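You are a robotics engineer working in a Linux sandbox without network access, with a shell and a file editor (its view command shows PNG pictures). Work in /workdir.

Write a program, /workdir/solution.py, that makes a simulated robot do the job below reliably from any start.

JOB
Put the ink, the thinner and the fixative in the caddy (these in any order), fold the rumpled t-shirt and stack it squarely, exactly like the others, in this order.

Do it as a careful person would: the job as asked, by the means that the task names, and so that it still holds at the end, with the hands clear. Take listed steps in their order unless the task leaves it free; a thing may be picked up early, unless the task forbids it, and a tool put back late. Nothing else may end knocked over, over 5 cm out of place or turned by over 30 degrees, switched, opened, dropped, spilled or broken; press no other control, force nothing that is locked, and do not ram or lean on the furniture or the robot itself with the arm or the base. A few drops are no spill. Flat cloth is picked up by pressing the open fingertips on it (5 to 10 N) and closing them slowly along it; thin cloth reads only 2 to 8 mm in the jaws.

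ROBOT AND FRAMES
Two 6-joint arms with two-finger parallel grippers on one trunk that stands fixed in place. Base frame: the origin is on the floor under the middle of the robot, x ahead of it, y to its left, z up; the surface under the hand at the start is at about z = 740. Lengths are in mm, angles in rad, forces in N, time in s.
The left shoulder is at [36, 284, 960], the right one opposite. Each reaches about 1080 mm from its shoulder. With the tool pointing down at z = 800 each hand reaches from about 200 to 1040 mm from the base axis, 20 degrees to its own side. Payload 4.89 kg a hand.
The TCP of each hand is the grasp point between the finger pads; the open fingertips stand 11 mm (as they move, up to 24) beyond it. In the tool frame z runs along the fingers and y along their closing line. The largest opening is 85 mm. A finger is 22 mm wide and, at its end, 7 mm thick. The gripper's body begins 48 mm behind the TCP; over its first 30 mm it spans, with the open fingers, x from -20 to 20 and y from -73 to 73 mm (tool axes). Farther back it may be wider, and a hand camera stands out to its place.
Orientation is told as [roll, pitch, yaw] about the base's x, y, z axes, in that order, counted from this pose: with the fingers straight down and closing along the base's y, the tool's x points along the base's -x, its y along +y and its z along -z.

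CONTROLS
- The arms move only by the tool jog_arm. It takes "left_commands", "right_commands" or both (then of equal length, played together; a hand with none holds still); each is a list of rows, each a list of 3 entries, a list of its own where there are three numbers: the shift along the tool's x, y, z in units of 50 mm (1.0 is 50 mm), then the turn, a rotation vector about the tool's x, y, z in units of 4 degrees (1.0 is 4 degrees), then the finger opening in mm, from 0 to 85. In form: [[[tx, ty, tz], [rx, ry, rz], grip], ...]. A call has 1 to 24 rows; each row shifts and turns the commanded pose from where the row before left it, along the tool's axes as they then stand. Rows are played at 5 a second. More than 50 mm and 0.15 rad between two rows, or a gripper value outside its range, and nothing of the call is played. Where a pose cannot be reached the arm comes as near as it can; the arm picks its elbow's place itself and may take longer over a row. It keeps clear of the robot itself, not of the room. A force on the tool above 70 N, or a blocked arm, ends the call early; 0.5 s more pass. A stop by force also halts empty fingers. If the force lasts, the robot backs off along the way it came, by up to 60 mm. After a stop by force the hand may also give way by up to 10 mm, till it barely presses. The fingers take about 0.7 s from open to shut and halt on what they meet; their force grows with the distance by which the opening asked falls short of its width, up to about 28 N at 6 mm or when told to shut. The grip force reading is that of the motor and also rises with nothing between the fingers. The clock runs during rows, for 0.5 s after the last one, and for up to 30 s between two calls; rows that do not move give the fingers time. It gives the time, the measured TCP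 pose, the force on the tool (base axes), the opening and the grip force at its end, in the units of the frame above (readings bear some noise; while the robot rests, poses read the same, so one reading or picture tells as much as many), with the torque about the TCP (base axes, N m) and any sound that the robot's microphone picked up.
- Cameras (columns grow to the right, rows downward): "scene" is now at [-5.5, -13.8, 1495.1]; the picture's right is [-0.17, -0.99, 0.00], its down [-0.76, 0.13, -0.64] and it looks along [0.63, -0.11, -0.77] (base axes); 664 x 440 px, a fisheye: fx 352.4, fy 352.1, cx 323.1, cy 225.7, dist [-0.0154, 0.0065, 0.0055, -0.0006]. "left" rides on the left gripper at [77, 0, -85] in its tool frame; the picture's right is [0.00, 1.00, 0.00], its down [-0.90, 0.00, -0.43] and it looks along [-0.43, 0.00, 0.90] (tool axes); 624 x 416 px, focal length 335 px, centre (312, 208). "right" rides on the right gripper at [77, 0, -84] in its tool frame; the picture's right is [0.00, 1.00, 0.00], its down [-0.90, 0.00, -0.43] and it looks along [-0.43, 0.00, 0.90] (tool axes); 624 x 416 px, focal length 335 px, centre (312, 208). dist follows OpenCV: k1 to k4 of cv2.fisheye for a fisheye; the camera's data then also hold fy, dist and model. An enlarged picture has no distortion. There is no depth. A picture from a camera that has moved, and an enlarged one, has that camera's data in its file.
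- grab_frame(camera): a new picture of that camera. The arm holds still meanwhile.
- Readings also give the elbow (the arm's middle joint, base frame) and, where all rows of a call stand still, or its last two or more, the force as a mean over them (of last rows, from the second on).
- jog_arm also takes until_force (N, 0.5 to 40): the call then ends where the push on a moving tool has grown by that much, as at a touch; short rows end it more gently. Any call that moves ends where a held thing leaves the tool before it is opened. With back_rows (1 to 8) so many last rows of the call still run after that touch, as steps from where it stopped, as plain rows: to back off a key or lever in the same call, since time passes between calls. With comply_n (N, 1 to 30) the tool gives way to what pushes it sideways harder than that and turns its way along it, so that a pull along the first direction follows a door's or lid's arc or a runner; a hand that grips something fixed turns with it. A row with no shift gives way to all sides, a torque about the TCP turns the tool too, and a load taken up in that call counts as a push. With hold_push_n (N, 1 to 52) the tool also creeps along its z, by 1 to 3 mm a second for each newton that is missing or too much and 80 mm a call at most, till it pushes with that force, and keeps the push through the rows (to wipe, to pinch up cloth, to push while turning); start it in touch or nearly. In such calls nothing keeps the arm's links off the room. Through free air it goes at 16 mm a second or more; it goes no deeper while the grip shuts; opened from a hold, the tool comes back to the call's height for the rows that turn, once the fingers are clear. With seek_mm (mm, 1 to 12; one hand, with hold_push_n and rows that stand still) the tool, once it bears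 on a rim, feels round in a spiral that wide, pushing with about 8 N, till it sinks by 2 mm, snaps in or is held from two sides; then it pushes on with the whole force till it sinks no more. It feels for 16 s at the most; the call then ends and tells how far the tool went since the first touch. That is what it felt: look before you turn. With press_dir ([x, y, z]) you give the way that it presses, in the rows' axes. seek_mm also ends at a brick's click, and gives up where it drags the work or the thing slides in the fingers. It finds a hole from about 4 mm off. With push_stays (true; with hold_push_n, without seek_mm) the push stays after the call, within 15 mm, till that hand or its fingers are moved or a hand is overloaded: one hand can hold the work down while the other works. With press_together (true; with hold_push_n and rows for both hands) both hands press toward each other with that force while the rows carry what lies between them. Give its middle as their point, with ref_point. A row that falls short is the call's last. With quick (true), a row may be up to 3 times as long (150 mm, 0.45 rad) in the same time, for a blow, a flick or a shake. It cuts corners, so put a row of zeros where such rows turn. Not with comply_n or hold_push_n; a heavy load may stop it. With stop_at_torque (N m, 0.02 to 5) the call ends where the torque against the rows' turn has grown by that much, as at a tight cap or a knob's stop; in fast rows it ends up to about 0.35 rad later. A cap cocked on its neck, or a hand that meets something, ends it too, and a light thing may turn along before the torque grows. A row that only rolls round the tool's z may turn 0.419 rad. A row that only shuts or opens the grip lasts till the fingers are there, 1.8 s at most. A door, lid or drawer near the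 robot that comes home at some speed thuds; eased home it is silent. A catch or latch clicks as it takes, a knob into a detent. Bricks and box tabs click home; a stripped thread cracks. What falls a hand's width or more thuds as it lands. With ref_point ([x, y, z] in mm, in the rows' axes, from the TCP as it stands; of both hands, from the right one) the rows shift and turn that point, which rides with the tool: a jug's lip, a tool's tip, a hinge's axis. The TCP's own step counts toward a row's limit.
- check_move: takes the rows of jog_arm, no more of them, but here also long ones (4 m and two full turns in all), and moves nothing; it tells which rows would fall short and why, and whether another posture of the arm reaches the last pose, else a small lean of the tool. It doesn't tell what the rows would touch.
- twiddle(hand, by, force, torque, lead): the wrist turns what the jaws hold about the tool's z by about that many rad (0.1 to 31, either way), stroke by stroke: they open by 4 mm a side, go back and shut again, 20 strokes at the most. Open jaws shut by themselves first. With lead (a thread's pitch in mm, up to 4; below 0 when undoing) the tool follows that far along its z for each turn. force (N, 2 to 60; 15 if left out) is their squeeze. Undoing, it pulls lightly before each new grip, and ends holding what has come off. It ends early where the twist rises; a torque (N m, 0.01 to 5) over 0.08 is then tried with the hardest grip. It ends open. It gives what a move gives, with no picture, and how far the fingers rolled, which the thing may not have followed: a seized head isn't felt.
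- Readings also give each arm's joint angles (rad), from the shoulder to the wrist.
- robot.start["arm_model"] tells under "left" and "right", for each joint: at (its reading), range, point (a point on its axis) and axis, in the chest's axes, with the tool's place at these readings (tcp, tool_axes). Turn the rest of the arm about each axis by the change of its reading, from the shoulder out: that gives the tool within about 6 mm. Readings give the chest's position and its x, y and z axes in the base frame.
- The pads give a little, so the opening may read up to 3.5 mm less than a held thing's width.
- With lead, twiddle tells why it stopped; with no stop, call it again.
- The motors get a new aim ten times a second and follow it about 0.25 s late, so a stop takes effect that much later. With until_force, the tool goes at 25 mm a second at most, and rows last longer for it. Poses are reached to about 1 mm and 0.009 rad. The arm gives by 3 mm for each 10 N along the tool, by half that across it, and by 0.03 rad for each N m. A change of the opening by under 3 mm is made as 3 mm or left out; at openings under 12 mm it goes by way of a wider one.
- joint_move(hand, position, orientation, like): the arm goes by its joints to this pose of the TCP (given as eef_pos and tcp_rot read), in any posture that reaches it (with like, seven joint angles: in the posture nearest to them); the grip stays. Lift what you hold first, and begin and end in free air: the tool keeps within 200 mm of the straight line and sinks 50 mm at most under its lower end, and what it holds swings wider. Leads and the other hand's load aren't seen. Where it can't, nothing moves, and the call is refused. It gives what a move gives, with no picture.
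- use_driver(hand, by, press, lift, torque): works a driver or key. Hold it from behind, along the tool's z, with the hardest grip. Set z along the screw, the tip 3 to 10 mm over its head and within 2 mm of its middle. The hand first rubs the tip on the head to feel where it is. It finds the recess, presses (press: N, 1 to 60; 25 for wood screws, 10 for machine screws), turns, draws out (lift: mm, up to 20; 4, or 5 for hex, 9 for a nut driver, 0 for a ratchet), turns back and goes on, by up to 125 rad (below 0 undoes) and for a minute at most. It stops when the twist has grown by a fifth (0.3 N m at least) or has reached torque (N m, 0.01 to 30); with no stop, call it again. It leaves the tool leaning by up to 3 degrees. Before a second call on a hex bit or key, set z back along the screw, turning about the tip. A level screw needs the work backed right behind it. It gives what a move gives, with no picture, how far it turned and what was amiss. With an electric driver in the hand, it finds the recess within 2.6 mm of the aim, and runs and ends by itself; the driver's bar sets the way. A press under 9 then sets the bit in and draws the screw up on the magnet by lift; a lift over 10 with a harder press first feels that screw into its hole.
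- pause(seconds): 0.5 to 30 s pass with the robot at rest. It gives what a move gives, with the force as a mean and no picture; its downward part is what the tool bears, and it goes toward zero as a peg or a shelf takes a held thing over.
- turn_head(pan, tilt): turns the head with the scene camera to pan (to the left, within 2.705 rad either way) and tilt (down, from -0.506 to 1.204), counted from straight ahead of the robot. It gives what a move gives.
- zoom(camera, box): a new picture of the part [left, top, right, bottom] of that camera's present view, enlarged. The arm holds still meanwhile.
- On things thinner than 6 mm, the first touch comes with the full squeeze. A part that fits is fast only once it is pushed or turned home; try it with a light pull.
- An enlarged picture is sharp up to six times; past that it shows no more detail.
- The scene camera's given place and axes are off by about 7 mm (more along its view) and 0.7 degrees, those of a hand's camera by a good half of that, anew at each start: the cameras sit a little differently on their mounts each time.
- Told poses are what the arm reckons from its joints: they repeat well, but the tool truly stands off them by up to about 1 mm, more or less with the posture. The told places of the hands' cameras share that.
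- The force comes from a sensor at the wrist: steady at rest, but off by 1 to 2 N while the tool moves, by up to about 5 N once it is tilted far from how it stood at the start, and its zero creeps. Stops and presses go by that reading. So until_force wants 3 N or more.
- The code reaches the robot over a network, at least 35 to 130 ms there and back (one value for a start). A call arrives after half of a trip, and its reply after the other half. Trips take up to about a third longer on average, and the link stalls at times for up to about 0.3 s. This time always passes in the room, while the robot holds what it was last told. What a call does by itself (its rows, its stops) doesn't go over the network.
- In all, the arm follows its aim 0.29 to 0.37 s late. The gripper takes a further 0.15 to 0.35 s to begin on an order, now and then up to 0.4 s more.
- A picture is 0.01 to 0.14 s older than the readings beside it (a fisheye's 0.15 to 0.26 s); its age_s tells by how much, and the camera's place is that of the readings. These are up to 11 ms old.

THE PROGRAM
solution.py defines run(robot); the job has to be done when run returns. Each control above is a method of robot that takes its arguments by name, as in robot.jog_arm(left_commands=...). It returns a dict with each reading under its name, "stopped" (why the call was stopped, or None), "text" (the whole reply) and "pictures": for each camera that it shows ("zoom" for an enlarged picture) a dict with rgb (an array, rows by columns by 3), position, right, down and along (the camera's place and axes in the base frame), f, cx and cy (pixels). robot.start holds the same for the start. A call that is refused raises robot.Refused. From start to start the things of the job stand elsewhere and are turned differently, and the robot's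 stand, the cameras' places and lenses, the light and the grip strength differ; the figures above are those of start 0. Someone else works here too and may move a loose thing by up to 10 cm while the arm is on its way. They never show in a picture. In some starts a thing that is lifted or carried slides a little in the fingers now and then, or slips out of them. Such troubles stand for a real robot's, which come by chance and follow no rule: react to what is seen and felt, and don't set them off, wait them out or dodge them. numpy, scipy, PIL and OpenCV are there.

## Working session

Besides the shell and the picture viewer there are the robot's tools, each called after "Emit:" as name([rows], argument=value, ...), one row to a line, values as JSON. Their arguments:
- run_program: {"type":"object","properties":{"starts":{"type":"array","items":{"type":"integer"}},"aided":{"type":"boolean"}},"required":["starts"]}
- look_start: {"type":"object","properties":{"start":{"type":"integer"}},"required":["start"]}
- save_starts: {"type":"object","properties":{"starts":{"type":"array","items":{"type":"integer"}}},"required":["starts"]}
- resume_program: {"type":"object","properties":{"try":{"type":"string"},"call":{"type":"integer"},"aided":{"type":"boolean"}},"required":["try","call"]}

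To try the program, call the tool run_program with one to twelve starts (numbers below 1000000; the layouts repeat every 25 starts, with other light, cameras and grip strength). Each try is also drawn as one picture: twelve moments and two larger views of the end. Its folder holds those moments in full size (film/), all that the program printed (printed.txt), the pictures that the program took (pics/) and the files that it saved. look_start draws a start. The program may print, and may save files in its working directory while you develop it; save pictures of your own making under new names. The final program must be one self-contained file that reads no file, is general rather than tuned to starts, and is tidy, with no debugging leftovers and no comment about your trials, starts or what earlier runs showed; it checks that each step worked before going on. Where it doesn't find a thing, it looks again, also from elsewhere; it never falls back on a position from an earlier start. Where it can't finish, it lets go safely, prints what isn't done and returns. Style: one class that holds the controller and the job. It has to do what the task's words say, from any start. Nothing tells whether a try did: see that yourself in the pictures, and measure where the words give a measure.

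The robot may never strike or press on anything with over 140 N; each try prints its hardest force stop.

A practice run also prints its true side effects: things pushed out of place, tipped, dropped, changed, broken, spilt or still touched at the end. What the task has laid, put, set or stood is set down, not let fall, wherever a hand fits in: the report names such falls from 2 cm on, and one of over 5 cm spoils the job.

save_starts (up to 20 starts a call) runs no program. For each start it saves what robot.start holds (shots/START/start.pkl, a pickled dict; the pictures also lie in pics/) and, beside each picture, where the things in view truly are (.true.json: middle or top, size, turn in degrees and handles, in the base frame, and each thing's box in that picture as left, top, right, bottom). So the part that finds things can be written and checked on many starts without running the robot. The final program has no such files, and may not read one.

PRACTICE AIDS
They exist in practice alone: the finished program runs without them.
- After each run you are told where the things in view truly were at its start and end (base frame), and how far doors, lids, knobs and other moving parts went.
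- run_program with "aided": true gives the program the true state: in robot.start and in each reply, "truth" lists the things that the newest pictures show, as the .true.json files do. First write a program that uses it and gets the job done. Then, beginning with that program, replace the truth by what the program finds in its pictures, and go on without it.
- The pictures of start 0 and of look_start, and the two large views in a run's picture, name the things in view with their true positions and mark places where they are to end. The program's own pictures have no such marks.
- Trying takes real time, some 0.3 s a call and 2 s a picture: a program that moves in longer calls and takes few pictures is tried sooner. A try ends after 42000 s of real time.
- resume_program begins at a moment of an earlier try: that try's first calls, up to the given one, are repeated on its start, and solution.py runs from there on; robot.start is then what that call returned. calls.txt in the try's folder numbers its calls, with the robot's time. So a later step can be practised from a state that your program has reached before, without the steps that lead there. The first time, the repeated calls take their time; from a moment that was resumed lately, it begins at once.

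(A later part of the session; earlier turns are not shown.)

```bash
cd /workdir && cat src/4_shirt.py | head -330
```

```text
    # ---------------------------------------------------------------- handling cloth

    def tracks(self, waypoints, splay, yaws=None):
        """Tracks through waypoints {hand: (x, y, z)}; two hands turn with the line between them and lean apart."""
        if len(waypoints[0]) == 1:
            return {hand: [self.pose(at[hand], at[hand][2], yaws[hand], 0) for at in waypoints] for hand in waypoints[0]}
        angles = np.unwrap([bearing(at["left"] - at["right"]) for at in waypoints], period=360)
        yaws = yaws or dict.fromkeys(SIDE, angles[0])
        return {hand: [self.pose(at[hand], at[hand][2], yaws[hand] + angle - angles[0], 0, -side * splay * way(angle))
                       for at, angle in zip(waypoints, angles)] for hand, side in SIDE.items()}

    @staticmethod
    def abreast(centre, z, angle, span):
        """A waypoint with the hands a span apart; the left one is at this bearing from the right one."""
        return {hand: np.append(centre + side * span / 2 * way(angle), z) for hand, side in SIDE.items()}

    def swing(self, start, goal, span):
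        """Waypoints from one (x, y, z, bearing) of the two hands to another, the span staying the same."""
        stages = np.linspace(start, goal, int(abs(goal[3] - start[3]) / 20) + 2)[1:]
        return [self.abreast(stage[:2], stage[2], stage[3], span) for stage in stages]

    @staticmethod
    def arcs(starts, goals, end_height):
        """Waypoints that turn a flap over."""
        def on_arc(start, goal, angle):
            height = end_height * angle / np.pi + max(0.3 * length(goal - start), 32) * np.sin(angle)
            return np.append(start + (goal - start) * (1 - np.cos(angle)) / 2, TABLE + height)

        return [{hand: on_arc(starts[hand], goals[hand], angle) for hand in starts}
                for angle in np.linspace(0, np.pi, 7)]

    def grasp(self, plans, splays=(0, 12, 24), yaw=None, opening=36, press=False):
        """Pinches the cloth at the first waypoint of the plan that suits the hands best; gives the tracks from there."""
        yaws = None if yaw is None else dict.fromkeys(SIDE, yaw)
        options = [self.tracks(plan, splay, yaws) for splay in splays for plan in plans]
        tracks = self.best_tracks(options, (0,) if splays[0] else (0, -40, 40))
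        empty = {hand: self.fit(hand, track[0]) for hand, track in tracks.items()}
        self.travel({hand: self.altered(self.backed(pose), opening=opening) for hand, pose in empty.items()})
        for attempt in range(3):
            self.pinch(empty, opening, press or attempt > 0)
            empty = {hand: pose + self.pose(7 * unit(self.cloth_centre - pose[:2]), 0, 0, 0)
                     for hand, pose in empty.items() if not self.holds(hand)}
            if not empty:
                return {hand: track[1:] for hand, track in tracks.items()}
        raise RuntimeError("the pinch doesn't take")

    def pinch(self, poses, opening, press):
        """Sets the open fingertips on the cloth, shuts them along it and lifts a little."""
        def over(pose, height, gap):
            slopes = np.abs(self.axes(pose)[2, :2])
            return self.altered(pose, z=pose[2] + height + slopes @ [11, opening / 2], opening=gap)

        if any(self.opening[hand] != opening for hand in poses):
            self.fingers(poses, opening)
        if not self.move({hand: [over(pose, 30, opening), over(pose, 10 if press else 0, opening)]
                          for hand, pose in poses.items()}):
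            raise RuntimeError("the fingers met something on their way down")
        if press:
            self.fingers(poses, opening, rows=6, hold_push_n=7)
            self.fingers(poses, 0, hold_push_n=7)
        else:
            self.fingers(poses, 0)
        self.move({hand: [self.altered(self.where(hand), z=self.where(hand)[2] + 12)] for hand in poses})

    def holds(self, hand):
        return self.opening[hand] == 0 and self.width(hand) > 0.6

    def carry(self, tracks, step=45.0, needs_all=True):
        """Follows the tracks with the cloth; a stop is passed over as long as the hands that are needed still hold."""
        for _ in range(4):
            hand = next(iter(tracks))
            path = np.array([self.where(hand)] + list(tracks[hand]))[:, :3]
            arrived = self.move(tracks, step)
            if needs_all and not all(map(self.holds, tracks)):
                raise RuntimeError("the cloth slipped out")
            if arrived:
                return
            here = self.where(hand)[:3]
            leg = np.argmin(length(path[:-1] - here) + length(path[1:] - here) - length(np.diff(path, axis=0)))
            tracks = {hand: track[leg:] for hand, track in tracks.items()}
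        raise RuntimeError("an arm is blocked")

    def carry_on(self, waypoints):
        """Carries the cloth from where the hands are through further waypoints."""
        def room(tracks):
            bodies = [[self.body(hand, self.fit(hand, pose)) for pose in track[1:]] for hand, track in tracks.items()]
            return min(20, *map(self.headroom, sum(bodies, [])), *(map(self.gap, *bodies) if len(bodies) == 2 else ()))

        now = {hand: self.where(hand) for hand in waypoints[0]}
        waypoints = [{hand: pose[:3] for hand, pose in now.items()}] + waypoints
        yaws = {hand: pose[5] for hand, pose in now.items()}
        tracks = max((self.tracks(waypoints, splay, yaws) for splay in (0, 12, 24, -12)), key=room)
        self.carry({hand: track[1:] for hand, track in tracks.items()})

    def let_go(self, hands, opening=32):
        """Opens the fingers and draws them back."""
        self.fingers(hands, opening)
        self.move({hand: [self.backed(self.where(hand))] for hand in hands})

    def room_at(self, points):
        """How far points on the table are from its edges and from the things on it."""
        depth, sideways = local(self.table, points)
        return np.min([depth, self.table_depth - 30 - depth, sideways - 20,
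                       self.off_box(self.boxes["pile"], points), self.off_box(self.boxes["caddy"], points) - 15], axis=0)

    def work_place(self, outline, stages, angles):
        """The frame on the free table that takes a shape and suits the hands best for the work on it.

        The outline lists (along, half width) in rising order. A stage is the splays that it allows and the plans by
        which it can be done, with their waypoints given in the frame.
        """
        origins, axes = GRID[50:500:7, 200:800:7].reshape(-1, 2), way(np.array(angles, float))
        frames = origins[None], axes[:, None]
        stations, halves = np.transpose(outline)
        room_map, room = self.room_at(GRID), np.inf
        for along in np.union1d(stations, np.arange(stations[0], stations[-1], 50)):
            for across in np.interp(along, stations, halves) * np.linspace(-1, 1, 7):
                cells = np.int32((place(frames, along, across) - GRID[0, 0]) / CELL)
                room = np.minimum(room, room_map[tuple(np.clip(cells, 0, np.array(room_map.shape) - 1).T)].T)

        def lean(plan):
            return np.max([self.lean_needed(hand, place(frames, along, across), z) * (1 if z < HOVER else 0.5)
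                           for at in plan for hand, (along, across, z) in at.items()], axis=0)

        def hands_room(frame, splays, plans):
            plans = [[{hand: np.append(place(frame, *point[:2]), point[2]) for hand, point in at.items()}
                      for at in plan] for plan in plans]
            return self.choose([self.tracks(plan, splay, dict.fromkeys(SIDE, bearing(frame[1])) if len(plan[0]) == 1
                                            else None) for splay in splays for plan in plans])[1]

        leans = np.array([np.min([lean(plan) for plan in plans], axis=0) for _, plans in stages])
        cost = leans.max(0) + leans.mean(0) + np.interp(room, (-60, -10, 12, 60), (3000, 50, 7, 0))
        cost += 0.03 * np.abs(np.array(angles) - np.mean(angles))[:, None]
        cramp, tried = np.zeros_like(cost), {}
        while len(tried) < 120:
            angle, origin = np.unravel_index((cost + cramp).argmin(), cost.shape)
            if (angle, origin) in tried:
                break
            lack = 28 - min(28, *(hands_room((origins[origin], axes[angle]), *stage) for stage in stages))
            distance = length(origins - origins[origin]) + 250 * length(axes - axes[angle])[:, None]
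            cramp = np.maximum(cramp, 1.5 * (lack - 0.6 * distance))
            tried[angle, origin] = cost[angle, origin] + 1.5 * lack
        angle, origin = min(tried, key=tried.get)
        return origins[origin], axes[angle]

    @staticmethod
    def level(*places):
        """A plan with the hands side by side in a frame, from places (along, half span, height)."""
        return [{hand: (along, side * half, TABLE + height) for hand, side in SIDE.items()}
                for along, half, height in places]

    def fold_place(self, angles=range(-90, 31, 5)):
        """Where the shirt is to lie flat, from its collar toward its hem."""
        stages = [((0, 24), [self.level((-54, 145, 500), (428, 145, 7))]),
                  ((22, 30), [self.level((417, 72, 0), (62, 72, 27))])]
        for side in (1, -1):
            flap = [((120, side * sleeve, TABLE + height), (430, side * hem, TABLE + height))
                    for sleeve, hem, height in ((208, 140, 0), (150, 115, 65), (-10, 43, 14))]
            stages.append(((0, 24), [[dict(zip(SIDE, at[::order])) for at in flap] for order in (1, -1)]))
        return self.work_place([(-25, 55), *SHIRT], stages, angles)

    def sleeves_place(self):
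        """Where the shirt is laid by its sleeves: the frame between the hands as they let go."""
        stages = [((0, 24), [self.level(*places)]) for places in (((-367, 215, 362), (0, 215, 7)), ((-290, 145, 0),))]
        return self.work_place([(-340, 170), (-130, 170), (-80, 235), (20, 235)], stages, range(-70, 21, 10))

    @staticmethod
    def lay_profile(hang):
        """How far short of their goal and how high the hands are as they lay cloth that hangs this far."""
        return (hang + 42, TABLE + hang + 37), (hang + 30, TABLE + hang + 7), (45, TABLE + 22), (0, TABLE + 7)

    def spread(self, points, by_hem, fold_place):
        """Lifts the shirt by two points, pulls it taut and lays it down, dragging it flat.

        Held a body's width apart it is laid in the fold place, else where there is room.
        Gives the frame of the lay (between the hands, the way they went) and where the hands let go.
        """
        centre, span = (points["left"] + points["right"]) / 2, length(points["left"] - points["right"])
        angle = 90 + wrap(bearing(points["left"] - points["right"]) - 90)
        lays = {True: ((place(fold_place, 428), fold_place[1]), 440), False: (self.sleeves_place(), 325)}
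        frame, hang = lays[by_hem]
        shifts = 190 * way(np.arange(0, 360, 15.0))
        cost = sum(self.lean_needed(hand, point + shifts, TABLE + 500) for hand, point in points.items())
        cost += 0.2 * length(centre + shifts - place(frame, -hang))
        cost += np.maximum(130 - np.minimum(self.room_at(centre + shifts), self.room_at(centre + shifts / 2)), 0)
        stage = [*centre + shifts[cost.argmin()], TABLE + (540 if by_hem else 490), np.clip(angle, 40, 130)]
        lift = [self.abreast(centre, TABLE + height, angle, span) for height in (0, 110)]
        lift += self.swing([*centre, TABLE + 110, angle], stage, span)

        def laying(frame, hang, span):
            turned = bearing(frame[1]) + 90
            profile = self.lay_profile(hang)
            return (self.swing(stage, [*place(frame, -profile[0][0]), stage[2], turned], span)
                    + [self.abreast(place(frame, -short), z, turned, span) for short, z in profile])

        tracks = self.grasp([lift + laying(frame, hang, 290 if by_hem else 410)])
        self.carry({hand: track[:len(lift) - 1] for hand, track in tracks.items()})
        span = self.pull_taut(stage)
        frame, hang = lays[span < 345]
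        self.carry_on([self.abreast(np.array(stage[:2]), stage[2], stage[3], span)] + laying(frame, hang, span))
        ends = [self.where(hand)[:2] for hand in SIDE]
        self.let_go(SIDE)
        return frame, ends

    def pull_taut(self, stage):
        """Draws the hands apart till the cloth pulls; gives the span at which it is just slack."""
        goal = self.abreast(np.array(stage[:2]), stage[2], stage[3], 540)
        self.move({hand: [np.append(goal[hand], self.where(hand)[3:])] for hand in SIDE}, until_force=3)
        if not all(map(self.holds, SIDE)):
            raise RuntimeError("the cloth slipped out")
        return length(self.where("left")[:2] - self.where("right")[:2]) - 22

    def trail(self, hand):
        """Lays the shirt, which hangs from one hand, out on the free table, with an end toward each hand."""
        other = next(iter(SIDE.keys() - {hand}))
        path = [(-400, 0, TABLE + 540), (-30, 0, TABLE + 40), (0, 0, TABLE + 7)]
        ends = [[dict(zip(SIDE, pair))] for pair in itertools.permutations([(0, 0, TABLE), (-420, 0, TABLE)])]
        stages = [((0,), [[{hand: point} for point in path]]), ((0,), ends)]
        frame = self.work_place([(-470, 110), (-260, 150), (30, 70)], stages, range(-165, 166, 15))
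        self.move({other: [self.altered(self.where(other), z=max(self.where(other)[2], HOVER), opening=36)]})
        now = self.where(hand)
        self.travel({hand: self.altered(now, z=max(now[2], HOVER))})
        self.carry_on([{hand: np.append(now[:2], TABLE + 540)}]
                      + [{hand: np.append(place(frame, along), z)} for along, _, z in path])
        self.let_go([hand])

    def fetch(self, point, needy):
        """Draws a corner of the shirt toward the hand that is to take it; gives its new place."""
        hand = min(SIDE, key=lambda hand: length(point - BASE[hand]))
        goals = point + 170 * way(np.arange(0, 360, 10.0))
        room = np.minimum(self.room_at(goals), self.room_at((goals + point) / 2))
        cost = length(goals - BASE[needy]) + 4 * np.maximum(70 - room, 0) + self.lean_needed(hand, goals, TABLE)
        goal = goals[cost.argmin()]
        self.carry(self.grasp([self.arcs({hand: point}, {hand: goal}, 8)], (0,), bearing(point - self.cloth_centre)), 35)
        self.let_go([hand])
        return goal

    # ---------------------------------------------------------------- spreading the shirt

    def look_at_shirt(self, guess=None, offsets=WIDE, height=6):
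        """Takes the shirt's outline from above, starting where it is thought to be."""
        for attempt in range(5):
            if guess is None:
                self.find_cloth(self.overview(PANS[attempt % 3]), TABLE)
                if self.cloth_centre is None:
                    continue
                guess = 0.96 * self.cloth_centre
                offsets = NARROW if np.ptp(self.cloth, axis=0).max() < 340 and not attempt else WIDE
            if self.find_cloth(self.survey(guess, 450, offsets), TABLE + height):
                return
            guess, offsets = self.cloth_centre, WIDE
        raise RuntimeError("the t-shirt is not in sight")

    def grip_point(self, scores, closing):
        """The point of the cloth with the best score at which both fingertips come down on cloth."""
        points = self.cloth[np.argsort(-scores)[:2500]]
        good = np.all([self.on_cloth(place((points, closing), along, across))
                       for along in (-14, 14) for across in (-7, 7)], axis=0)
        good &= np.min([self.off_box(box, points) for box in self.boxes.values()], axis=0) > 18
        if not good.any():
            raise RuntimeError("no place for a pinch")
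        return points[good][:6].mean(0)

    def grip_points(self, corners):
        """Places for a pinch at two corners of the outline, the fingers closing across the line between them."""
        closing = left_of(unit(corners[0] - corners[1]))
        return [self.grip_point(-length(self.cloth - corner), closing) for corner in corners]

    def corners(self):
        hull = cv2.convexHull(np.float32(self.outline))
        return np.float64(cv2.approxPolyDP(hull, 4, True)[:, 0])

    def find_hem(self, expected):
        """The corners of a straight edge that is as wide as the body and has square ends, the left one first."""
        best, best_fault = None, 1.0
        for first, second in itertools.permutations(self.corners(), 2):
            half = length(first - second) / 2
            frame = (first + second) / 2, -left_of(unit(first - second))
            along, across = local(frame, self.cloth)
            if not 128 < half < 172 or along.max() > 32:
                continue
            inside = place(frame, np.arange(-130, -14, 10)[:, None, None], np.linspace(-1, 1, 25)[:, None] * (half - 15))
            spill = ((along > -100) & (np.abs(across) > half + 25)).sum() * CELL ** 2
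            fault = (1 - self.on_cloth(inside).mean()) / 0.15 + spill / 2500 + along.max() / 100 + abs(half - 155) / 100
            if expected is not None:
                fault += 0.3 * (1 - frame[1] @ expected)
            if fault < best_fault:
                best, best_fault = [first, second], fault
        return best

    def edges(self, frame, along):
        """Where the cloth's right and left edges are at a station of the frame."""
        stations, across = local(frame, self.cloth)
        band = across[np.abs(stations - along) < 6]
        if not band.size:
            raise RuntimeError("the t-shirt isn't lying as it should")
        return np.array([band.min(), band.max()])

    def centred(self, frame, near, far):
        """The frame through the cloth's middle at two stations, one counted from each end, beginning at its start."""
        for _ in range(2):
            along = local(frame, self.cloth)[0]
            first, last = (place(frame, station, self.edges(frame, station).mean())
                           for station in (along.min() + near, along.max() - far))
            frame = first, unit(last - first)
        return place(frame, local(frame, self.cloth)[0].min()), frame[1]

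    def flat_frame(self, hem):
        """The shirt's frame, from the collar toward the hem, if it lies flat all the way; else None."""
        frame = self.centred(((hem[0] + hem[1]) / 2, -left_of(unit(hem[0] - hem[1]))), 28, 45)
        along, across = local(frame, self.cloth)
        body = [place(frame, a, b) for a in range(35, 400, 12) for b in np.linspace(-1, 1, 21) * min(a + 40, 135)]
        flat = 415 < along.max() < 480 and np.abs(across).max() < 270 and self.on_cloth(np.array(body)).mean() > 0.97
        return frame if flat else None

    def flatten(self):
        """Lifts and lays the shirt until it lies flat on its face in the fold place; gives its frame."""
        guess = expected = last_lay = None
        failures = 0
        best_place = self.fold_place()
        for _ in range(14):
            self.check_time()
            try:
                self.look_at_shirt(guess)
                fold_place = best_place
                hem = self.find_hem(expected)
                frame = hem and self.flat_frame(hem)
                face_down = self.print_area < 1500
                if frame and face_down and length(place(frame, 220) - place(fold_place, 220)) < 80 and (
                        frame[1] @ fold_place[1] > 0.93):
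```

```bash
cd /workdir && cat src/4_shirt.py | tail -n +331
```

```text
                    return frame
                points = self.grip_points(hem or self.far_corners(last_lay))
                if frame:
                    points = points if face_down else points[::-1]
                    if abs(wrap(bearing(points[0] - points[1]) - 90)) > 112:
                        points, fold_place = points[::-1], self.fold_place(angles=[-88])
                else:
                    points = min(points, points[::-1], key=lambda pair: max(
                        length(point - BASE[hand]) for hand, point in zip(SIDE, pair)))
                points = dict(zip(SIDE, points))
                needy = max(SIDE, key=lambda hand: length(points[hand] - BASE[hand]))
                if length(points[needy] - BASE[needy]) > 1010 or failures > 1:
                    failures = 0
                    guess, last_lay = (self.cloth_centre + self.fetch(points[needy], needy)) / 2, None
                    continue
                laid, ends = self.spread(points, bool(hem), fold_place)
                by_hem = length(ends[0] - ends[1]) <= 345
                guess, last_lay, failures = place(laid, -210 if by_hem else -150), (laid, ends), 0
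                expected = laid[1] if by_hem and hem else -laid[1]
            except self.setbacks as setback:
                if self.recover(setback):
                    guess = expected = last_lay = None
                    failures = 0
                else:
                    failures += 1
        raise RuntimeError("the t-shirt doesn't come flat")

    def far_corners(self, last_lay):
        """Two corners to lift by: the one that hung lowest and the held one farther from it, or the two farthest apart."""
        corners = self.corners()
        if last_lay is not None:
            frame, ends = last_lay
            lowest = corners[local(frame, corners)[0].argmin()]
            held = corners[length(corners - max(ends, key=lambda end: length(end - lowest))).argmin()]
            if length(held - lowest) > 200:
                return [held, lowest]
        return list(max(itertools.combinations(corners, 2), key=lambda pair: length(pair[0] - pair[1])))

    # ---------------------------------------------------------------- folding and stacking

    def fold_side(self, frame, side, limits):
        """Folds one side in, sleeve and hem together, till nothing lies much beyond the limits for the two."""
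        for _ in range(4):
            along, across = local(frame, self.cloth)
            across = across * side
            starts, goals = [], []
            for part, scores, limit, slack in ((along < 260, across - 0.35 * np.abs(along - 125), limits[0], 13),
                                               (along > 330, across + along, limits[1], -1)):
                if (across[part] > limit + 30).any():
                    starts.append(self.grip_point(scores - 1000 * ~part, left_of(frame[1])))
                    station, offset = local(frame, starts[-1])
                    goals.append(place(frame, station, side * (2 * limit + slack) - offset))
            if not starts:
                return
            plans = [self.arcs(dict(zip(hands, starts)), dict(zip(hands, goals)), 14)
                     for hands in itertools.permutations(SIDE, len(starts))]
            tracks = self.grasp(plans, yaw=bearing(frame[1]))
            self.carry(tracks, 30, needs_all=False)
            self.let_go(tracks)
            self.look_at_shirt(place(frame, 220), height=10)
        raise RuntimeError("a side doesn't stay folded")

    def fold_sides(self, frame):
        """Folds the flat shirt to a strip; gives the strip's frame."""
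        first = -1 if length(place(frame, 220, -150)) < length(place(frame, 220, 150)) else 1
        self.fold_side(frame, first, [FOLDED_HALF_WIDTH] * 2)
        made = np.array([first * self.edges(frame, station)[(first + 1) // 2] for station in (130, 400)])
        self.fold_side(frame, -first, FOLDED_HALF_WIDTH + np.clip(FOLDED_HALF_WIDTH - made, -8, 8))
        frame = self.centred(frame, 90, 50)
        along, across = local(frame, self.cloth)
        if np.abs(across).max() > FOLDED_HALF_WIDTH + 30 or along.max() < 400:
            raise RuntimeError("the sides aren't folded straight")
        return frame

    def end_corners(self, frame, inset, margin):
        """Places for the two hands just inside the corners of a strip's far end, and the strip's length."""
        along, across = local(frame, self.cloth)
        end = np.median([along[np.abs(across - lane) < 5].max() for lane in np.linspace(-60, 60, 7)])
        edges = self.edges(frame, end - 32)
        return {"left": place(frame, end - inset, edges[1] - margin),
                "right": place(frame, end - inset, edges[0] + margin)}, end

    def fold_hem(self, frame):
        """Folds the hem up to the collar; gives the packet's frame."""
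        starts, end = self.end_corners(frame, 28, 20)
        station = 2 * FOLDED_LENGTH - (end - 28) + 33
        goals = {hand: place(frame, station, local(frame, start)[1]) for hand, start in starts.items()}
        self.carry(self.grasp([self.arcs(starts, goals, 27)], (22, 30), press=True), 30)
        self.let_go(SIDE)
        self.look_at_shirt(place(frame, 115), NARROW, height=16)
        frame = self.centred(frame, 70, 35)
        along, across = local(frame, self.cloth)
        if np.abs(across).max() > FOLDED_HALF_WIDTH + 30 or abs(along.max() - FOLDED_LENGTH) > 35:
            raise RuntimeError("the hem isn't folded straight")
        return frame

    def stack(self, frame):
        """Lifts the packet by its fold and lays it, face up, on the pile."""
        starts, end = self.end_corners(frame, 22, 24)
        self.measure_pile()
        pile, top, hang = self.pile[0], TABLE + 40, end - 25
        centre, span = (starts["left"] + starts["right"]) / 2, length(starts["left"] - starts["right"])
        aside = local(frame, centre)[1]
        angle, pile_angle = bearing(frame[1]) + 90, bearing(pile[1]) + 90
        last = 22 - end / 2
        raised = [*centre - 0.8 * hang * frame[1], top + hang + 20, angle]
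        waypoints = [self.abreast(centre - back * frame[1], TABLE + height, angle, span)
                     for back, height in ((0, 0), (15, 50))]
        waypoints += self.swing([*centre, TABLE, angle], raised, span)
        waypoints += self.swing(raised, [*place(pile, last + hang + 40, aside), top + hang + 50, pile_angle], span)
        lowering = [self.abreast(place(pile, last + short, aside), top + height, pile_angle, span)
                    for short, height in ((hang + 30, hang), (25, 35), (0, 14))]
        tracks = self.grasp([waypoints + lowering], (18, 26), opening=50, press=True)
        self.carry({hand: track[:-3] for hand, track in tracks.items()})
        self.carry({hand: track[-3:] for hand, track in tracks.items()}, 30)
        self.let_go(SIDE, 40)

    def stack_faults(self):
        """How far the stack's outline and print now lie off those of the pile before, or None if it isn't neat at all."""
        now = self.find_pile(self.survey(self.pile[0][0], 450, (-150, 0)), TABLE + 55)
        if now is None:
            return None
        return np.array(local(self.pile[0], now[0][0])), now[1] - self.pile[1], np.array(local(self.pile[2], now[2][0]))

    def fold_and_stack(self):
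        self.measure_pile()
        for _ in range(3):
            try:
                self.stack(self.fold_hem(self.fold_sides(self.flatten())))
                self.stack_faults()
                return
            except self.setbacks as setback:
                self.recover(setback)
        raise RuntimeError("the folds didn't succeed")

    # ---------------------------------------------------------------- the whole job

    def check_time(self):
        if self.state["clock"] > TIME_LIMIT:
            raise TimeoutError("out of time")

    def recover(self, setback):
        """Gets the hands free after a setback, setting down what they hold; tells whether they had lifted it."""
        print("Setback:", setback)
        shut = [hand for hand in SIDE if self.opening[hand] == 0]
        holding = [hand for hand in shut if self.holds(hand)]
        bottle = [hand for hand in holding if self.width(hand) > 20]
        high = [hand for hand in holding if self.where(hand)[2] > TABLE + 70
                or self.off_box(self.boxes["pile"], self.where(hand)[:2]) < 0]
        moved = any(self.where(hand)[2] > TABLE + 40 for hand in shut)
        try:
            if bottle:
                self.move({bottle[0]: [self.altered(self.where(bottle[0]), z=BOTTLE_GRIP)]}, until_force=4)
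            elif high:
                self.trail(high[0])
        except self.setbacks as second:
            print("Setback:", second)
        shut = [hand for hand in shut if self.opening[hand] == 0]
        if shut:
            self.let_go(shut, 44)
        return moved

    def run(self):
        for step, undone in ((self.stow_bottles, "the bottles are not all in the caddy"),
                             (self.fold_and_stack, "the t-shirt is not folded and stacked")):
            try:
                step()
            except (TimeoutError, *self.setbacks) as reason:
                print(f"Not done: {undone} ({reason}).")
        try:
            self.travel(REST)
        except self.setbacks as reason:
            print(f"The arms are not back at rest ({reason}).")


def run(robot):
    Job(robot).run()
```

```bash
cd /workdir && cat src/2_vision.py
```

```text
    # ---------------------------------------------------------------- seeing

    @staticmethod
    def project(picture, points):
        """Columns and rows at which points show in a picture, and their depth."""
        rays = np.asarray(points, np.float32) - np.float32(picture["position"])
        x, y, depth = (rays @ np.float32(picture[axis]) for axis in ("right", "down", "along"))
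        if picture.get("model") == "fisheye":
            off_axis = np.maximum(np.hypot(x, y), 1e-3)
            angle = np.arctan2(off_axis, depth)
            scale = angle * np.polyval([*picture["dist"][::-1], 1], angle ** 2) / off_axis
        else:
            scale = 1 / np.maximum(depth, 1)
        columns = picture["cx"] + picture["f"] * x * scale
        rows = picture["cy"] + picture.get("fy", picture["f"]) * y * scale
        return np.float32(columns), np.float32(rows), depth

    def picture(self, camera):
        """A new picture, white-balanced, with a mask of where no arm or held thing is in the way."""
        picture = dict(self.robot.grab_frame(camera=camera)["pictures"][camera])
        free = np.ones(picture["rgb"].shape[:2], np.uint8)
        if camera in SIDE:
            free[185 if self.opening[camera] == 0 else 232:] = 0
        for hand in SIDE.keys() - {camera}:
            balls = self.body(hand, self.where(hand))
            for column, row, depth, radius in zip(*self.project(picture, balls[:, :3]), balls[:, 3]):
                if depth > 100:
                    cv2.circle(free, (int(column), int(row)), int(picture["f"] * (radius + 12) / depth), 0, -1)
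        rgb = np.float32(picture["rgb"])
        samples = rgb[free > 0][::5] + 1
        picture["rgb"] = rgb / np.median(samples / samples.mean(1, keepdims=True), axis=0)
        picture["free"] = free
        return picture

    def top_view(self, pictures, z, without=()):
        """The plane at height z on GRID: in each cell the darkest sight of it, which sheds glare and parallax."""
        view, seen = np.zeros(GRID.shape[:2] + (3,), np.float32), np.zeros(GRID.shape[:2], bool)
        for picture in pictures:
            free = picture["free"].copy()
            for frame, (half_length, half_width), top in (self.boxes[name] for name in without):
                corners = [[*place(frame, a * (half_length + 8), b * (half_width + 8)), height]
                           for a in (-1, 1) for b in (-1, 1) for height in (TABLE, top)]
                columns, rows, depth = self.project(picture, corners)
                if depth.min() > 20:
                    cv2.fillConvexPoly(free, cv2.convexHull(np.int32(np.stack([columns, rows], 1))), 0)
            columns, rows, _ = self.project(picture, np.dstack([GRID, np.full(seen.shape, z)]))
            rgb = cv2.remap(picture["rgb"], columns, rows, cv2.INTER_LINEAR, borderMode=cv2.BORDER_REPLICATE)
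            shown = cv2.remap(free, columns, rows, cv2.INTER_NEAREST) > 0
            taken = shown & (~seen | (rgb.max(2) < view.max(2)))
            view[taken] = rgb[taken]
            seen |= shown
        return view, seen

    def overview(self, pan=-0.05):
        """A picture from the head, with the arms drawn back."""
        self.travel({})
        self.state = self.robot.turn_head(pan=pan, tilt=0.9)
        return [self.picture("scene")]

    def survey(self, centre, height, offsets, hand=None):
        """Pictures from a hand's camera at a height over the table, at offsets across the arm's direction."""
        hand = hand or min(SIDE, key=lambda hand: length(centre - BASE[hand]))
        outward = unit(centre - BASE[hand])
        across = -SIDE[hand] * left_of(outward)
        centre = BASE[hand] + outward * np.clip(length(centre - BASE[hand]), 330, 940)
        opening = 60 if self.opening[hand] else 0
        pictures = []
        for offset in offsets:
            pose = self.pose(centre + across * (offset + 77), TABLE + height - 109, bearing(across), opening)
            self.travel({hand: pose})
            pictures.append(self.picture(hand))
        return pictures

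    @staticmethod
    def coloured(view, hues, saturation=0.55):
        hue, purity, value = cv2.split(cv2.cvtColor(cv2.GaussianBlur(view, (0, 0), 0.7), cv2.COLOR_RGB2HSV))
        return ((hue - hues[0]) % 360 <= hues[1] - hues[0]) & (purity > saturation) & (purity * value > 18)

    @staticmethod
    def patches(mask, least_area, join=0):
        """The mask's connected parts, largest first; parts closer than join count as one."""
        size = int(join / CELL) + 1
        labels, count = ndimage.label(cv2.dilate(np.uint8(mask), np.ones((size, size))))
        areas = np.bincount(labels[mask], minlength=count + 1) * CELL ** 2
        return [mask & (labels == label) for label in np.argsort(-areas) if areas[label] >= least_area]

    @staticmethod
    def rectangle(points):
        """Centre and long axis, and half sizes, of the smallest rectangle around the points."""
        centre, sizes, angle = cv2.minAreaRect(np.float32(points))
        return (np.array(centre), way(angle + 90 * (sizes[1] > sizes[0]))), np.sort(sizes)[::-1] / 2

    @staticmethod
    def morph(mask, operation, size):
        disc = cv2.getStructuringElement(cv2.MORPH_ELLIPSE, (int(size / CELL) | 1,) * 2)
        return cv2.morphologyEx(np.uint8(mask), operation, disc) > 0

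    def white(self, view, seen):
        """Where white cloth shows in one picture: what is parted from the smooth table by an edge, and is lighter."""
        def filled(image, known):
            return image[tuple(ndimage.distance_transform_edt(~known, return_distances=False, return_indices=True))]

        value = np.log(cv2.GaussianBlur(filled(view.max(2), seen), (0, 0), 0.7) + 8)
        soft = cv2.GaussianBlur(value, (0, 0), 0.9)
        smooth = cv2.morphologyEx(soft - cv2.GaussianBlur(soft, (0, 0), 3), cv2.MORPH_GRADIENT, np.ones((5, 5))) < 0.06
        parts = self.patches(self.morph(seen & smooth, cv2.MORPH_OPEN, 10), 3000)
        if not parts:
            return seen
        contrasts = []
        for part in parts:
            ring = seen & self.morph(part, cv2.MORPH_DILATE, 50) & ~self.morph(part, cv2.MORPH_DILATE, 24)
            contrasts.append(np.percentile((soft - filled(soft, part))[ring], [25, 75]) if ring.any() else (0, 0))
        darker, lighter = np.transpose(contrasts)
        bare = np.any(np.array(parts)[(lighter >= min(0.25, lighter.max())) | (darker > -0.08)], axis=0)
        lift = value - cv2.GaussianBlur(filled(soft, bare), (0, 0), 6)
        seeds = np.int32(bare)
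        seeds[~self.morph(bare, cv2.MORPH_DILATE, 18) & (lift > 0.1) & ~self.coloured(view, (0, 360), 0.2)] = 2
        grey = np.uint8(np.clip((value - 3) * 98, 0, 255))
        mask = self.morph(seen & (cv2.watershed(cv2.merge([grey] * 3), seeds) != 1), cv2.MORPH_OPEN, 12)
        return ndimage.binary_fill_holes(self.morph(mask, cv2.MORPH_CLOSE, 16))

    def find_print(self, view, seen):
        """The frame of a shirt's print, a sun over a sea: its axis points to the collar."""
        sun, sea = (seen & self.coloured(view, hues, 0.3) for hues in ((320, 385), (208, 250)))
        both = np.minimum(*(cv2.blur(np.float32(part), (55, 55)) for part in (sun, sea))) * (55 * CELL) ** 2
        if both.max() < 1300:
            return None
        centre = GRID[both > 0.9 * both.max()].mean(0)
        near = length(GRID - centre) < 85
        sun, sea = (GRID[self.patches(part & near, 0, join=6)[0]] for part in (sun, sea))
        return (sun.mean(0) + sea.mean(0)) / 2, unit(sun.mean(0) - sea.mean(0))

    def find_pile(self, pictures, z):
        """The pile's frame (its axis points to the collar), its half sizes and its print's frame."""
        view, seen = self.top_view(pictures, z)
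        motif = self.find_print(view, seen)
        if motif is None:
            return None
        value, distance = cv2.GaussianBlur(view.max(2), (0, 0), 0.8), length(GRID - motif[0])
        cloth, around = (np.median(value[seen & (distance > a) & (distance < b)]) for a, b in ((60, 85), (150, 220)))
        white = seen & (distance < 260) & ((value > 0.4 * cloth + 0.6 * around) | (distance < 70))
        white = cv2.morphologyEx(np.uint8(ndimage.binary_fill_holes(white)), cv2.MORPH_OPEN, np.ones((5, 5))) > 0
        points = next((GRID[part] for part in self.patches(white, 20000) if part[distance < 10].any()), None)
        if points is None:
            return None
        axis = self.rectangle(points)[0][1]
        axis = way(bearing(motif[1]) + wrap(bearing(axis) - bearing(motif[1]), 90))
        low, high = np.percentile(local((motif[0], axis), points), [0.5, 99.5], axis=1)
        return (place((motif[0], axis), *(low + high) / 2), axis), (high - low) / 2, motif

    @staticmethod
    def profile(image, frame, stations, lanes):
        """An image on GRID, read at stations along a frame (rows) and lanes across it (columns)."""
        points = place(frame, stations[:, None, None], lanes[:, None])
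        return ndimage.map_coordinates(image, np.moveaxis((points - GRID[0, 0]) / CELL, -1, 0), order=1)

    def find_table(self, pictures):
        """The table's frame, from the corner beside the pile where two wood-coloured edges meet, toward the wall."""
        view, seen = self.top_view(pictures, TABLE)
        warmth = (view[..., 0] - view[..., 2]) / (view.max(2) + 10) * seen
        (centre, axis), half, _ = self.boxes["pile"]

        def edge(inward, turns, inset, lanes):
            stations = np.arange(-inset - 170, -inset + 15, CELL)
            frames = [(centre, way(bearing(inward) + turn)) for turn in turns]
            lines = np.array([self.profile(warmth, frame, stations, lanes).mean(1) for frame in frames])
            lines -= ndimage.median_filter(lines, (1, 15))
            turn, station = np.unravel_index(lines.argmax(), lines.shape)
            return frames[turn][1], stations[station]

        back, front = edge(axis, np.arange(-20, 20.1, 0.5), half[0], np.arange(-50, 500, 5.0))
        leftward, right = edge(left_of(back), np.arange(-3, 3.1, 0.25), half[1], np.arange(-600, 100, 5.0))
        self.table = centre + front * back + right * leftward, -left_of(leftward)

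    def find_wall(self, pictures):
        """The table's depth: where its grey gives way to the light wall."""
        depths = np.arange(550, 1000, CELL)
        value = np.log(self.top_view(pictures, TABLE)[0].max(2) + 5)
        shade = np.median(self.profile(value, self.table, depths, np.arange(80, 630, 5.0)), axis=1)
        self.table_depth = depths[np.argmax(shade[4:] - shade[:-4]) + 2]

    def on_table(self):
        along, across = local(self.table, GRID)
        return (along > 6) & (along < self.table_depth - 12) & (across > 8) & (across < 1150)

    def find_caddy(self, pictures):
        """The caddy's box, as tall as the bottles in it, or None."""
        view, seen = self.top_view(pictures, TABLE + 30)
        blue = self.morph(seen & self.on_table() & self.coloured(view, CADDY_HUES, 0.38), cv2.MORPH_OPEN, 4)
        for part in self.patches(blue, 1200, join=40):
            frame, half = self.rectangle(GRID[part])
            if 62 < half[0] < 110 and 25 < half[1] < 70:
                return frame, np.array([81.0, 39.0]), TABLE + 80
        return None

    def find_bottles(self, pictures):
        """For each bottle that shows, the frame (toward the cap, if it lies) and half length of its coloured part."""
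        view, seen = self.top_view(pictures, TABLE + 38)
        free = seen & self.on_table() & (self.off_box(self.boxes["pile"], GRID) > -25)
        found = {}
        for name, hues in BOTTLE_HUES.items():
            specks, _ = ndimage.label(free & self.coloured(view, hues, 0.36), np.ones((3, 3)))
            sizes = np.bincount(specks.ravel()) * CELL ** 2
            vivid, shapes = self.coloured(view, hues, 0.5), []
            for part in self.patches((specks > 0) & (sizes[specks] > 40), 100, join=24):
                (centre, axis), half = self.rectangle(GRID[part])
                if 7 < half[1] < 26 and half[0] < 50 and vivid[part].sum() > 3:
                    shapes.append(((centre, axis if (GRID[part].mean(0) - centre) @ axis > 0 else -axis), half[0]))
            if shapes:
                found[name] = min(shapes, key=lambda shape: length(shape[0][0] - self.boxes["caddy"][0][0]))
        return found

    def find_cloth(self, pictures, z):
        """Takes the largest white thing beside the pile for the shirt; tells whether all of it was in sight."""
        votes, sights = np.zeros((2,) + GRID.shape[:2], int)
        for picture in pictures:
            view, seen = self.top_view([picture], z, without=("pile", "caddy"))
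            seen &= self.on_table()
            if seen.any():
                window = ndimage.find_objects(np.uint8(seen))[0]
                votes[window] += seen[window] & self.white(view[window], seen[window])
                sights += seen
        parts = self.patches(self.morph(ndimage.binary_fill_holes(2 * votes > sights), cv2.MORPH_OPEN, 8), 5000)
        if not parts:
            self.cloth_centre = None
            return False
        self.take_cloth(parts[0])
        view, seen = self.top_view(pictures, z)
        inside = self.morph(parts[0], cv2.MORPH_ERODE, 10)
        self.print_area = (inside & self.coloured(view, (208, 420), 0.35)).sum() * CELL ** 2
        return (self.morph(parts[0], cv2.MORPH_DILATE, 10) & ~seen).sum() < 20

    def take_cloth(self, mask):
        contour = max(cv2.findContours(np.uint8(mask), cv2.RETR_EXTERNAL, cv2.CHAIN_APPROX_NONE)[0], key=len)[:, 0]
        self.outline = GRID[contour[:, 1], contour[:, 0]]
        self.cloth = GRID[mask]
        self.cloth_tree = cKDTree(self.cloth)
        self.cloth_centre = self.cloth.mean(0)

    def on_cloth(self, points):
        return self.cloth_tree.query(points, distance_upper_bound=CELL)[0] < CELL
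```

```bash
cd /workdir && cat src/3_bottles.py; cat tools/dev.py; cat tools/build.sh
```

```text
    def find_things(self, first_pan=0):
        """Finds the pile, the table's edges and the caddy from the head; gives the pictures that show them."""
        for pan in np.roll(PANS, -first_pan):
            pictures = self.overview(float(pan))
            if self.table is None:
                pile = self.find_pile(pictures, TABLE + 35)
                if pile is None:
                    continue
                self.boxes["pile"] = pile[0], pile[1] + 8, TABLE + 45
                self.find_table(pictures)
                self.find_wall(pictures)
            caddy = self.find_caddy(pictures)
            if caddy is not None:
                self.boxes["caddy"] = caddy
                return pictures
        raise RuntimeError("the pile or the caddy is not in sight")

    def measure_pile(self):
        """Measures the pile from above."""
        for _ in range(2):
            pictures = self.survey(self.boxes["pile"][0][0], 450, NARROW)
            pile = self.find_pile(pictures, TABLE + 37)
            if pile is not None:
                self.pile = pile
                self.boxes["pile"] = pile[0], pile[1] + 8, TABLE + 45
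                self.find_table(pictures)
                return
            self.table = None
            self.find_things()
        raise RuntimeError("the pile is not in sight")

    # ---------------------------------------------------------------- the bottles

    def measure_caddy(self, hand=None):
        """Measures the caddy from above; gives the places of the bottles in it."""
        for _ in range(3):
            guess = self.boxes["caddy"][0][0]
            pictures = self.survey(guess, 420, (-90,), hand)
            caddy = self.find_caddy(pictures)
            if caddy is None:
                self.find_things()
                continue
            self.boxes["caddy"] = caddy
            if length(caddy[0][0] - guess) < 45:
                return {name: frame[0] for name, (frame, _) in self.find_bottles(pictures).items()
                        if self.off_box(caddy, frame[0]) < -4}
        raise RuntimeError("the caddy is not in sight")

    def search_bottles(self):
        """Looks over the table from above, for bottles that are hidden from the head."""
        found = {}
        for along, across in itertools.product((250, 550), (220, 520)):
            for picture in self.survey(place(self.table, along, across), 450, (-250, -50)):
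                found.update(self.find_bottles([picture]))
        return found

    def stow_bottles(self):
        """Puts the bottles in the caddy one by one, until all are seen in it."""
        for attempt in range(12):
            try:
                found = self.find_bottles(self.find_things(attempt // 4))
                stowed = self.measure_caddy()
                if len(stowed) == len(BOTTLE_HUES):
                    return
                if not found.keys() - stowed.keys():
                    found = self.search_bottles()
                loose = {name: frame[0] for name, (frame, _) in found.items() if name not in stowed}
                if loose:
                    name = min(loose, key=lambda name: length(loose[name] - self.boxes["caddy"][0][0]))
                    self.stow(name, loose.pop(name), list(loose.values()), list(stowed.values()))
            except self.setbacks as setback:
                self.recover(setback)
        raise RuntimeError("a bottle stays outside")

    def free_slot(self, stowed, start):
        """A free place in the caddy, the one farthest from where the bottle comes from."""
        slots = [place(self.boxes["caddy"][0], along) for along in (-50, 0, 50)]
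        return max(slots, key=lambda slot: min([38] + [length(slot - other) for other in stowed])
                   + 0.001 * length(slot - start))

    def stow(self, name, point, loose, stowed):
        slot = self.free_slot(stowed, point)
        hand = min(SIDE, key=lambda hand: max(length(point - BASE[hand]), length(slot - BASE[hand])))
        for _ in range(3):
            found = self.find_bottles(self.survey(point, 300, (-30,), hand))
            if name not in found:
                raise RuntimeError(f"the {name} is not where it was seen")
            (centre, axis), half_length = found.pop(name)
            shift, point = length(centre - point), centre
            if shift < 30:
                break
        if half_length > 21.5:
            return self.stand_up(hand, (point, axis))
        others = loose + stowed + [frame[0] for frame, _ in found.values()]
        caddy_yaw = bearing(self.boxes["caddy"][0][1])

        def finger_room(yaw):
            fingers = point + np.outer([-50, -32, 32, 50], left_of(way(yaw)))
            return min(30, self.off_box(self.boxes["pile"], fingers).min() + 5,
                       *(length(fingers - other).min() - 25 for other in others))

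        yaw = max(caddy_yaw + np.arange(-90, 90, 15), key=lambda yaw: finger_room(yaw) - 0.02 * abs(yaw - caddy_yaw))
        plan = [self.pose(point, BOTTLE_GRIP, yaw, 60), self.pose(slot, BOTTLE_GRIP + 4, caddy_yaw, 60)]
        grip = self.fit(hand, self.best_tracks([{hand: plan}])[hand][0])
        self.grip_bottle(hand, grip)

        way_there = np.linspace(point, slot, 40)
        clear = self.off_box(self.boxes["pile"], way_there).min() > 15 and all(
            length(way_there - other).min() > 42 for other in others)
        for _ in range(3):
            if self.set_down(hand, grip, slot, 48 if clear else 92):
                return
            stowed = [other for key, other in self.measure_caddy(hand).items() if key != name]
            slot, clear = self.free_slot(stowed, point), False
        raise RuntimeError(f"the {name} doesn't go into the caddy")

    def grip_bottle(self, hand, grip):
        self.travel({hand: self.backed(grip)})
        self.move({hand: [grip - np.append(54 * self.axes(grip)[:, 2], np.zeros(4))]})
        self.move({hand: [grip]}, until_force=6)
        if self.where(hand)[2] > grip[2] + 5:
            raise RuntimeError("the fingers met something on their way down")
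        self.fingers([hand], 0)
        if not 26 < self.width(hand) < 34:
            self.fingers([hand], 60)
            raise RuntimeError("the bottle is not in the fingers")

    def set_down(self, hand, grip, slot, lift):
        """Carries the held bottle upright to a place in the caddy and stands it there; False if it is blocked."""
        turn = wrap(bearing(self.boxes["caddy"][0][1]) - grip[5], 180)
        goal = self.pose(slot, grip[2] + lift, grip[5] + turn, 0, length(grip[3:5]) * way(bearing(grip[3:5]) + turn))
        if abs(self.fit(hand, goal)[5] - goal[5]) > 15:
            turn -= 180 * np.sign(turn)
            goal[3:6] = *-goal[3:5], grip[5] + turn
        now = self.where(hand)
        if not self.move({hand: [self.altered(now, z=max(now[2], goal[2])), goal]}, step=35) or self.width(hand) < 10:
            raise RuntimeError("the bottle slipped out")
        self.move({hand: [self.altered(goal, z=grip[2] + 48)]})
        self.move({hand: [self.altered(goal, z=grip[2] + 2)]}, until_force=4)
        if self.where(hand)[2] > grip[2] + 25 and self.width(hand) > 10:
            return False
        self.let_go([hand], 44)
        return True

    def stand_up(self, hand, frame):
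        """Takes a lying bottle with the fingers leaning toward its foot and tips it upright."""
        middle, axis = place(frame, 10), frame[1]
        plan = [self.pose(middle - 6 * axis, TABLE + 10, bearing(axis), 56, -48 * axis),
                self.pose(middle + 5 * axis, TABLE + 31, bearing(axis), 0, 42 * axis)]
        grip, upright = self.best_tracks([{hand: plan}])[hand]
        self.grip_bottle(hand, grip)
        self.move({hand: [self.altered(grip, z=TABLE + 45, opening=0), self.altered(upright, z=TABLE + 50)]})
        self.move({hand: [upright]}, until_force=4)
        self.let_go([hand], 56)



# ---- development wrapper (logging only)
import inspect, time, traceback, builtins
np.set_printoptions(suppress=True, precision=1, linewidth=250)
LOG = open("log.txt", "w"); T0 = time.time(); CLOCK_CAP, REAL_CAP, ONLY = 480, 4300, None
def say(*a): builtins.print(*a, file=LOG, flush=True)
def print(*a): say(*a) if a[0] == 'Setback:' else builtins.print(*a)
class Cut(BaseException): pass
SKIP = {"move", "play", "call", "run", "<module>", "fingers", "fold_and_stack", "stow_bottles", "<dictcomp>", "<genexpr>", "wrapped", "f"}
def stack():
    f = inspect.currentframe(); names = []
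    while f:
        if f.f_code.co_filename == stack.__code__.co_filename and f.f_code.co_name not in SKIP | {"stack"} - ({"stack"} if "self" in f.f_locals else set()): names.append(f.f_code.co_name)
        f = f.f_back
    names = names[::-1]
    return "/".join(n for i, n in enumerate(names) if i == 0 or names[i - 1] != n)
class Proxy:
    def __init__(s, robot): s.r, s.start, s.Refused, s.n, s.job, s.clock, s.last, s.npic = robot, robot.start, robot.Refused, 0, None, 0, None, 0
    def __getattr__(s, name):
        def call(**k):
            if s.clock > CLOCK_CAP or time.time() - T0 > REAL_CAP: raise Cut()
            s.n += 1
            try: r = getattr(s.r, name)(**k)
            except s.Refused as e: say(s.n, "REFUSED", name, e); raise
            s.clock = r.get("clock", s.clock)
            if "left_eef_pos" in r and name == "jog_arm":
                keep, s.job.state = s.job.state, r; t = ""
                for h in SIDE:
                    if h + "_commands" in k:
                        t += " | %s %s F%s w%.1f g%.0f" % (h[0], s.job.where(h)[:6].round().astype(int), np.round(r[h + "_contact_force"], 1), r[h + "_gripper_width"], r[h + "_grasp_force"])
                gap = s.job.arms_gap({h: s.job.where(h) for h in SIDE}); s.job.state = keep
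                rows = len(next(v for key, v in k.items() if key.endswith("commands")))
                say(s.n, "t=%.1f r=%d" % (s.clock, time.time() - T0), stack(), "n%d" % rows, t, "gap%d" % gap if gap < 60 else "", "STOP " + r["stopped"] if r.get("stopped") else "", "SOUND " + str(r["sound"]) if r.get("sound") else "")
            elif r.get("pictures"):
                s.npic += 1
                o = [o for o in r.get("truth") or [] if o["name"].startswith("painted")]
                d = {key: o[0].get(key) for key in ("own_corners", "neck", "top_z", "lies_open")} if o else None
                say(s.n, "t=%.1f" % s.clock, stack(), "PIC", s.npic, k.get("camera"), str(d).replace(".0", "") if d and d != s.last else ""); s.last = d or s.last
            return r
        return call
class Dev(Job):
    def snap(s, tag, view, centre, marks=(), half=400):
        im = np.ascontiguousarray(np.uint8(np.clip(view, 0, 255))); px = lambda p: (int((p[1] - GRID[0, 0, 1]) / CELL), int((p[0] - GRID[0, 0, 0]) / CELL))
        for P, c in marks:
            if len(P) > 3: cv2.polylines(im, [np.int32([px(p) for p in P])], True, c, 1)
            else: [cv2.circle(im, px(p), 3, c, 1) for p in P]
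        a = px(centre); h = int(half / CELL); im = cv2.copyMakeBorder(im, h, h, h, h, 0)[max(a[1], 0):a[1] + 2 * h, max(a[0], 0):a[0] + 2 * h][::-1, ::-1].copy()
        cv2.putText(im, "%d %s" % (s.robot.clock, tag), (3, 12), 0, .45, (255, 255, 0)); cv2.imwrite("v%03d_%s.png" % (s.robot.n, tag), im[:, :, ::-1])
    def find_cloth(s, pictures, z):
        ok = Job.find_cloth(s, pictures, z); s.view = s.top_view(pictures, z)[0]
        say("   cloth", ok, s.cloth_centre, s.cloth_centre is not None and ("area", len(s.cloth) * 4, "rect", s.rectangle(s.cloth)[1] * 2, "print", s.print_area))
        if s.cloth_centre is not None and pictures[0].get("model") != "fisheye": s.snap("cloth", s.view, s.cloth_centre, [(s.outline, (0, 255, 0))], 320)
        return ok
    def find_pile(s, pictures, z):
        r = Job.find_pile(s, pictures, z); say("   pile", z, r and (r[0][0], round(bearing(r[0][1]), 1), r[1] * 2, "print", np.array(local(r[0], r[2][0])), round(bearing(r[2][1]), 1)))
        if r and pictures[0].get("model") != "fisheye": s.snap("pile", s.top_view(pictures, z)[0], r[0][0], [([place(r[0], a * r[1][0], b * r[1][1]) for a, b in ((1, 1), (1, -1), (-1, -1), (-1, 1))], (0, 255, 0))], 200)
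        return r
    def grasp(s, plans, *a, **k):
        say("   plan", {h: p[:2] for h, p in plans[0][0].items()}, "->", {h: p for h, p in plans[0][-1].items()})
        s.snap("grip", s.view, s.cloth_centre, [([p[:2]], (255, 0, 0)) for p in plans[0][0].values()] + [([p[:2]], (0, 0, 255)) for p in plans[0][-1].values()], 320)
        return Job.grasp(s, plans, *a, **k)
    def best_tracks(s, options, twists=(0,)):
        t, room = s.choose(options, twists); say("   room", round(room), {h: t[h][0].round() for h in t})
        if room < 3: raise RuntimeError("no room for the hands")
        return t
    def recover(s, e):
        say("!!! SETBACK", e, [f.name for f in traceback.extract_tb(e.__traceback__)]); return Job.recover(s, e)
for _name in ("fold_place", "sleeves_place", "find_hem", "flat_frame", "pull_taut", "centred", "end_corners", "measure_caddy", "find_bottles", "stack_faults"):
    def _w(name):
        def wrapped(s, *a, **k):
            r = getattr(Job, name)(s, *a, **k); say("   " + name, str(r).replace("array", "").replace("np.float64", "").replace("np.float32", "").replace(", dtype=float32", ""))
            if name == "pull_taut": s.robot.grab_frame(camera="scene")
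            return r
        return wrapped
    if hasattr(Job, _name): setattr(Dev, _name, _w(_name))
def run(robot):
    p = Proxy(robot); j = p.job = Dev(p)
    try: getattr(j, ONLY)() if ONLY else j.run()
    except Cut: print("cut"); say("CUT")
    except Exception: say(traceback.format_exc()); print(traceback.format_exc()[-300:])
    print("end", round(p.clock), round(time.time() - T0)); LOG.close()
cd /workdir; { cat src/1_motion.py; for f in src/2_vision.py src/3_bottles.py src/4_shirt.py; do echo; cat $f; done; [ "$1" = dev ] && cat tools/dev.py; } > solution.py
[ -n "$2" ] && sed -i "s/CLOCK_CAP, REAL_CAP, ONLY = .*/CLOCK_CAP, REAL_CAP, ONLY = $2/" solution.py
python3 -m py_compile solution.py && wc -l solution.py; rm -rf __pycache__
```

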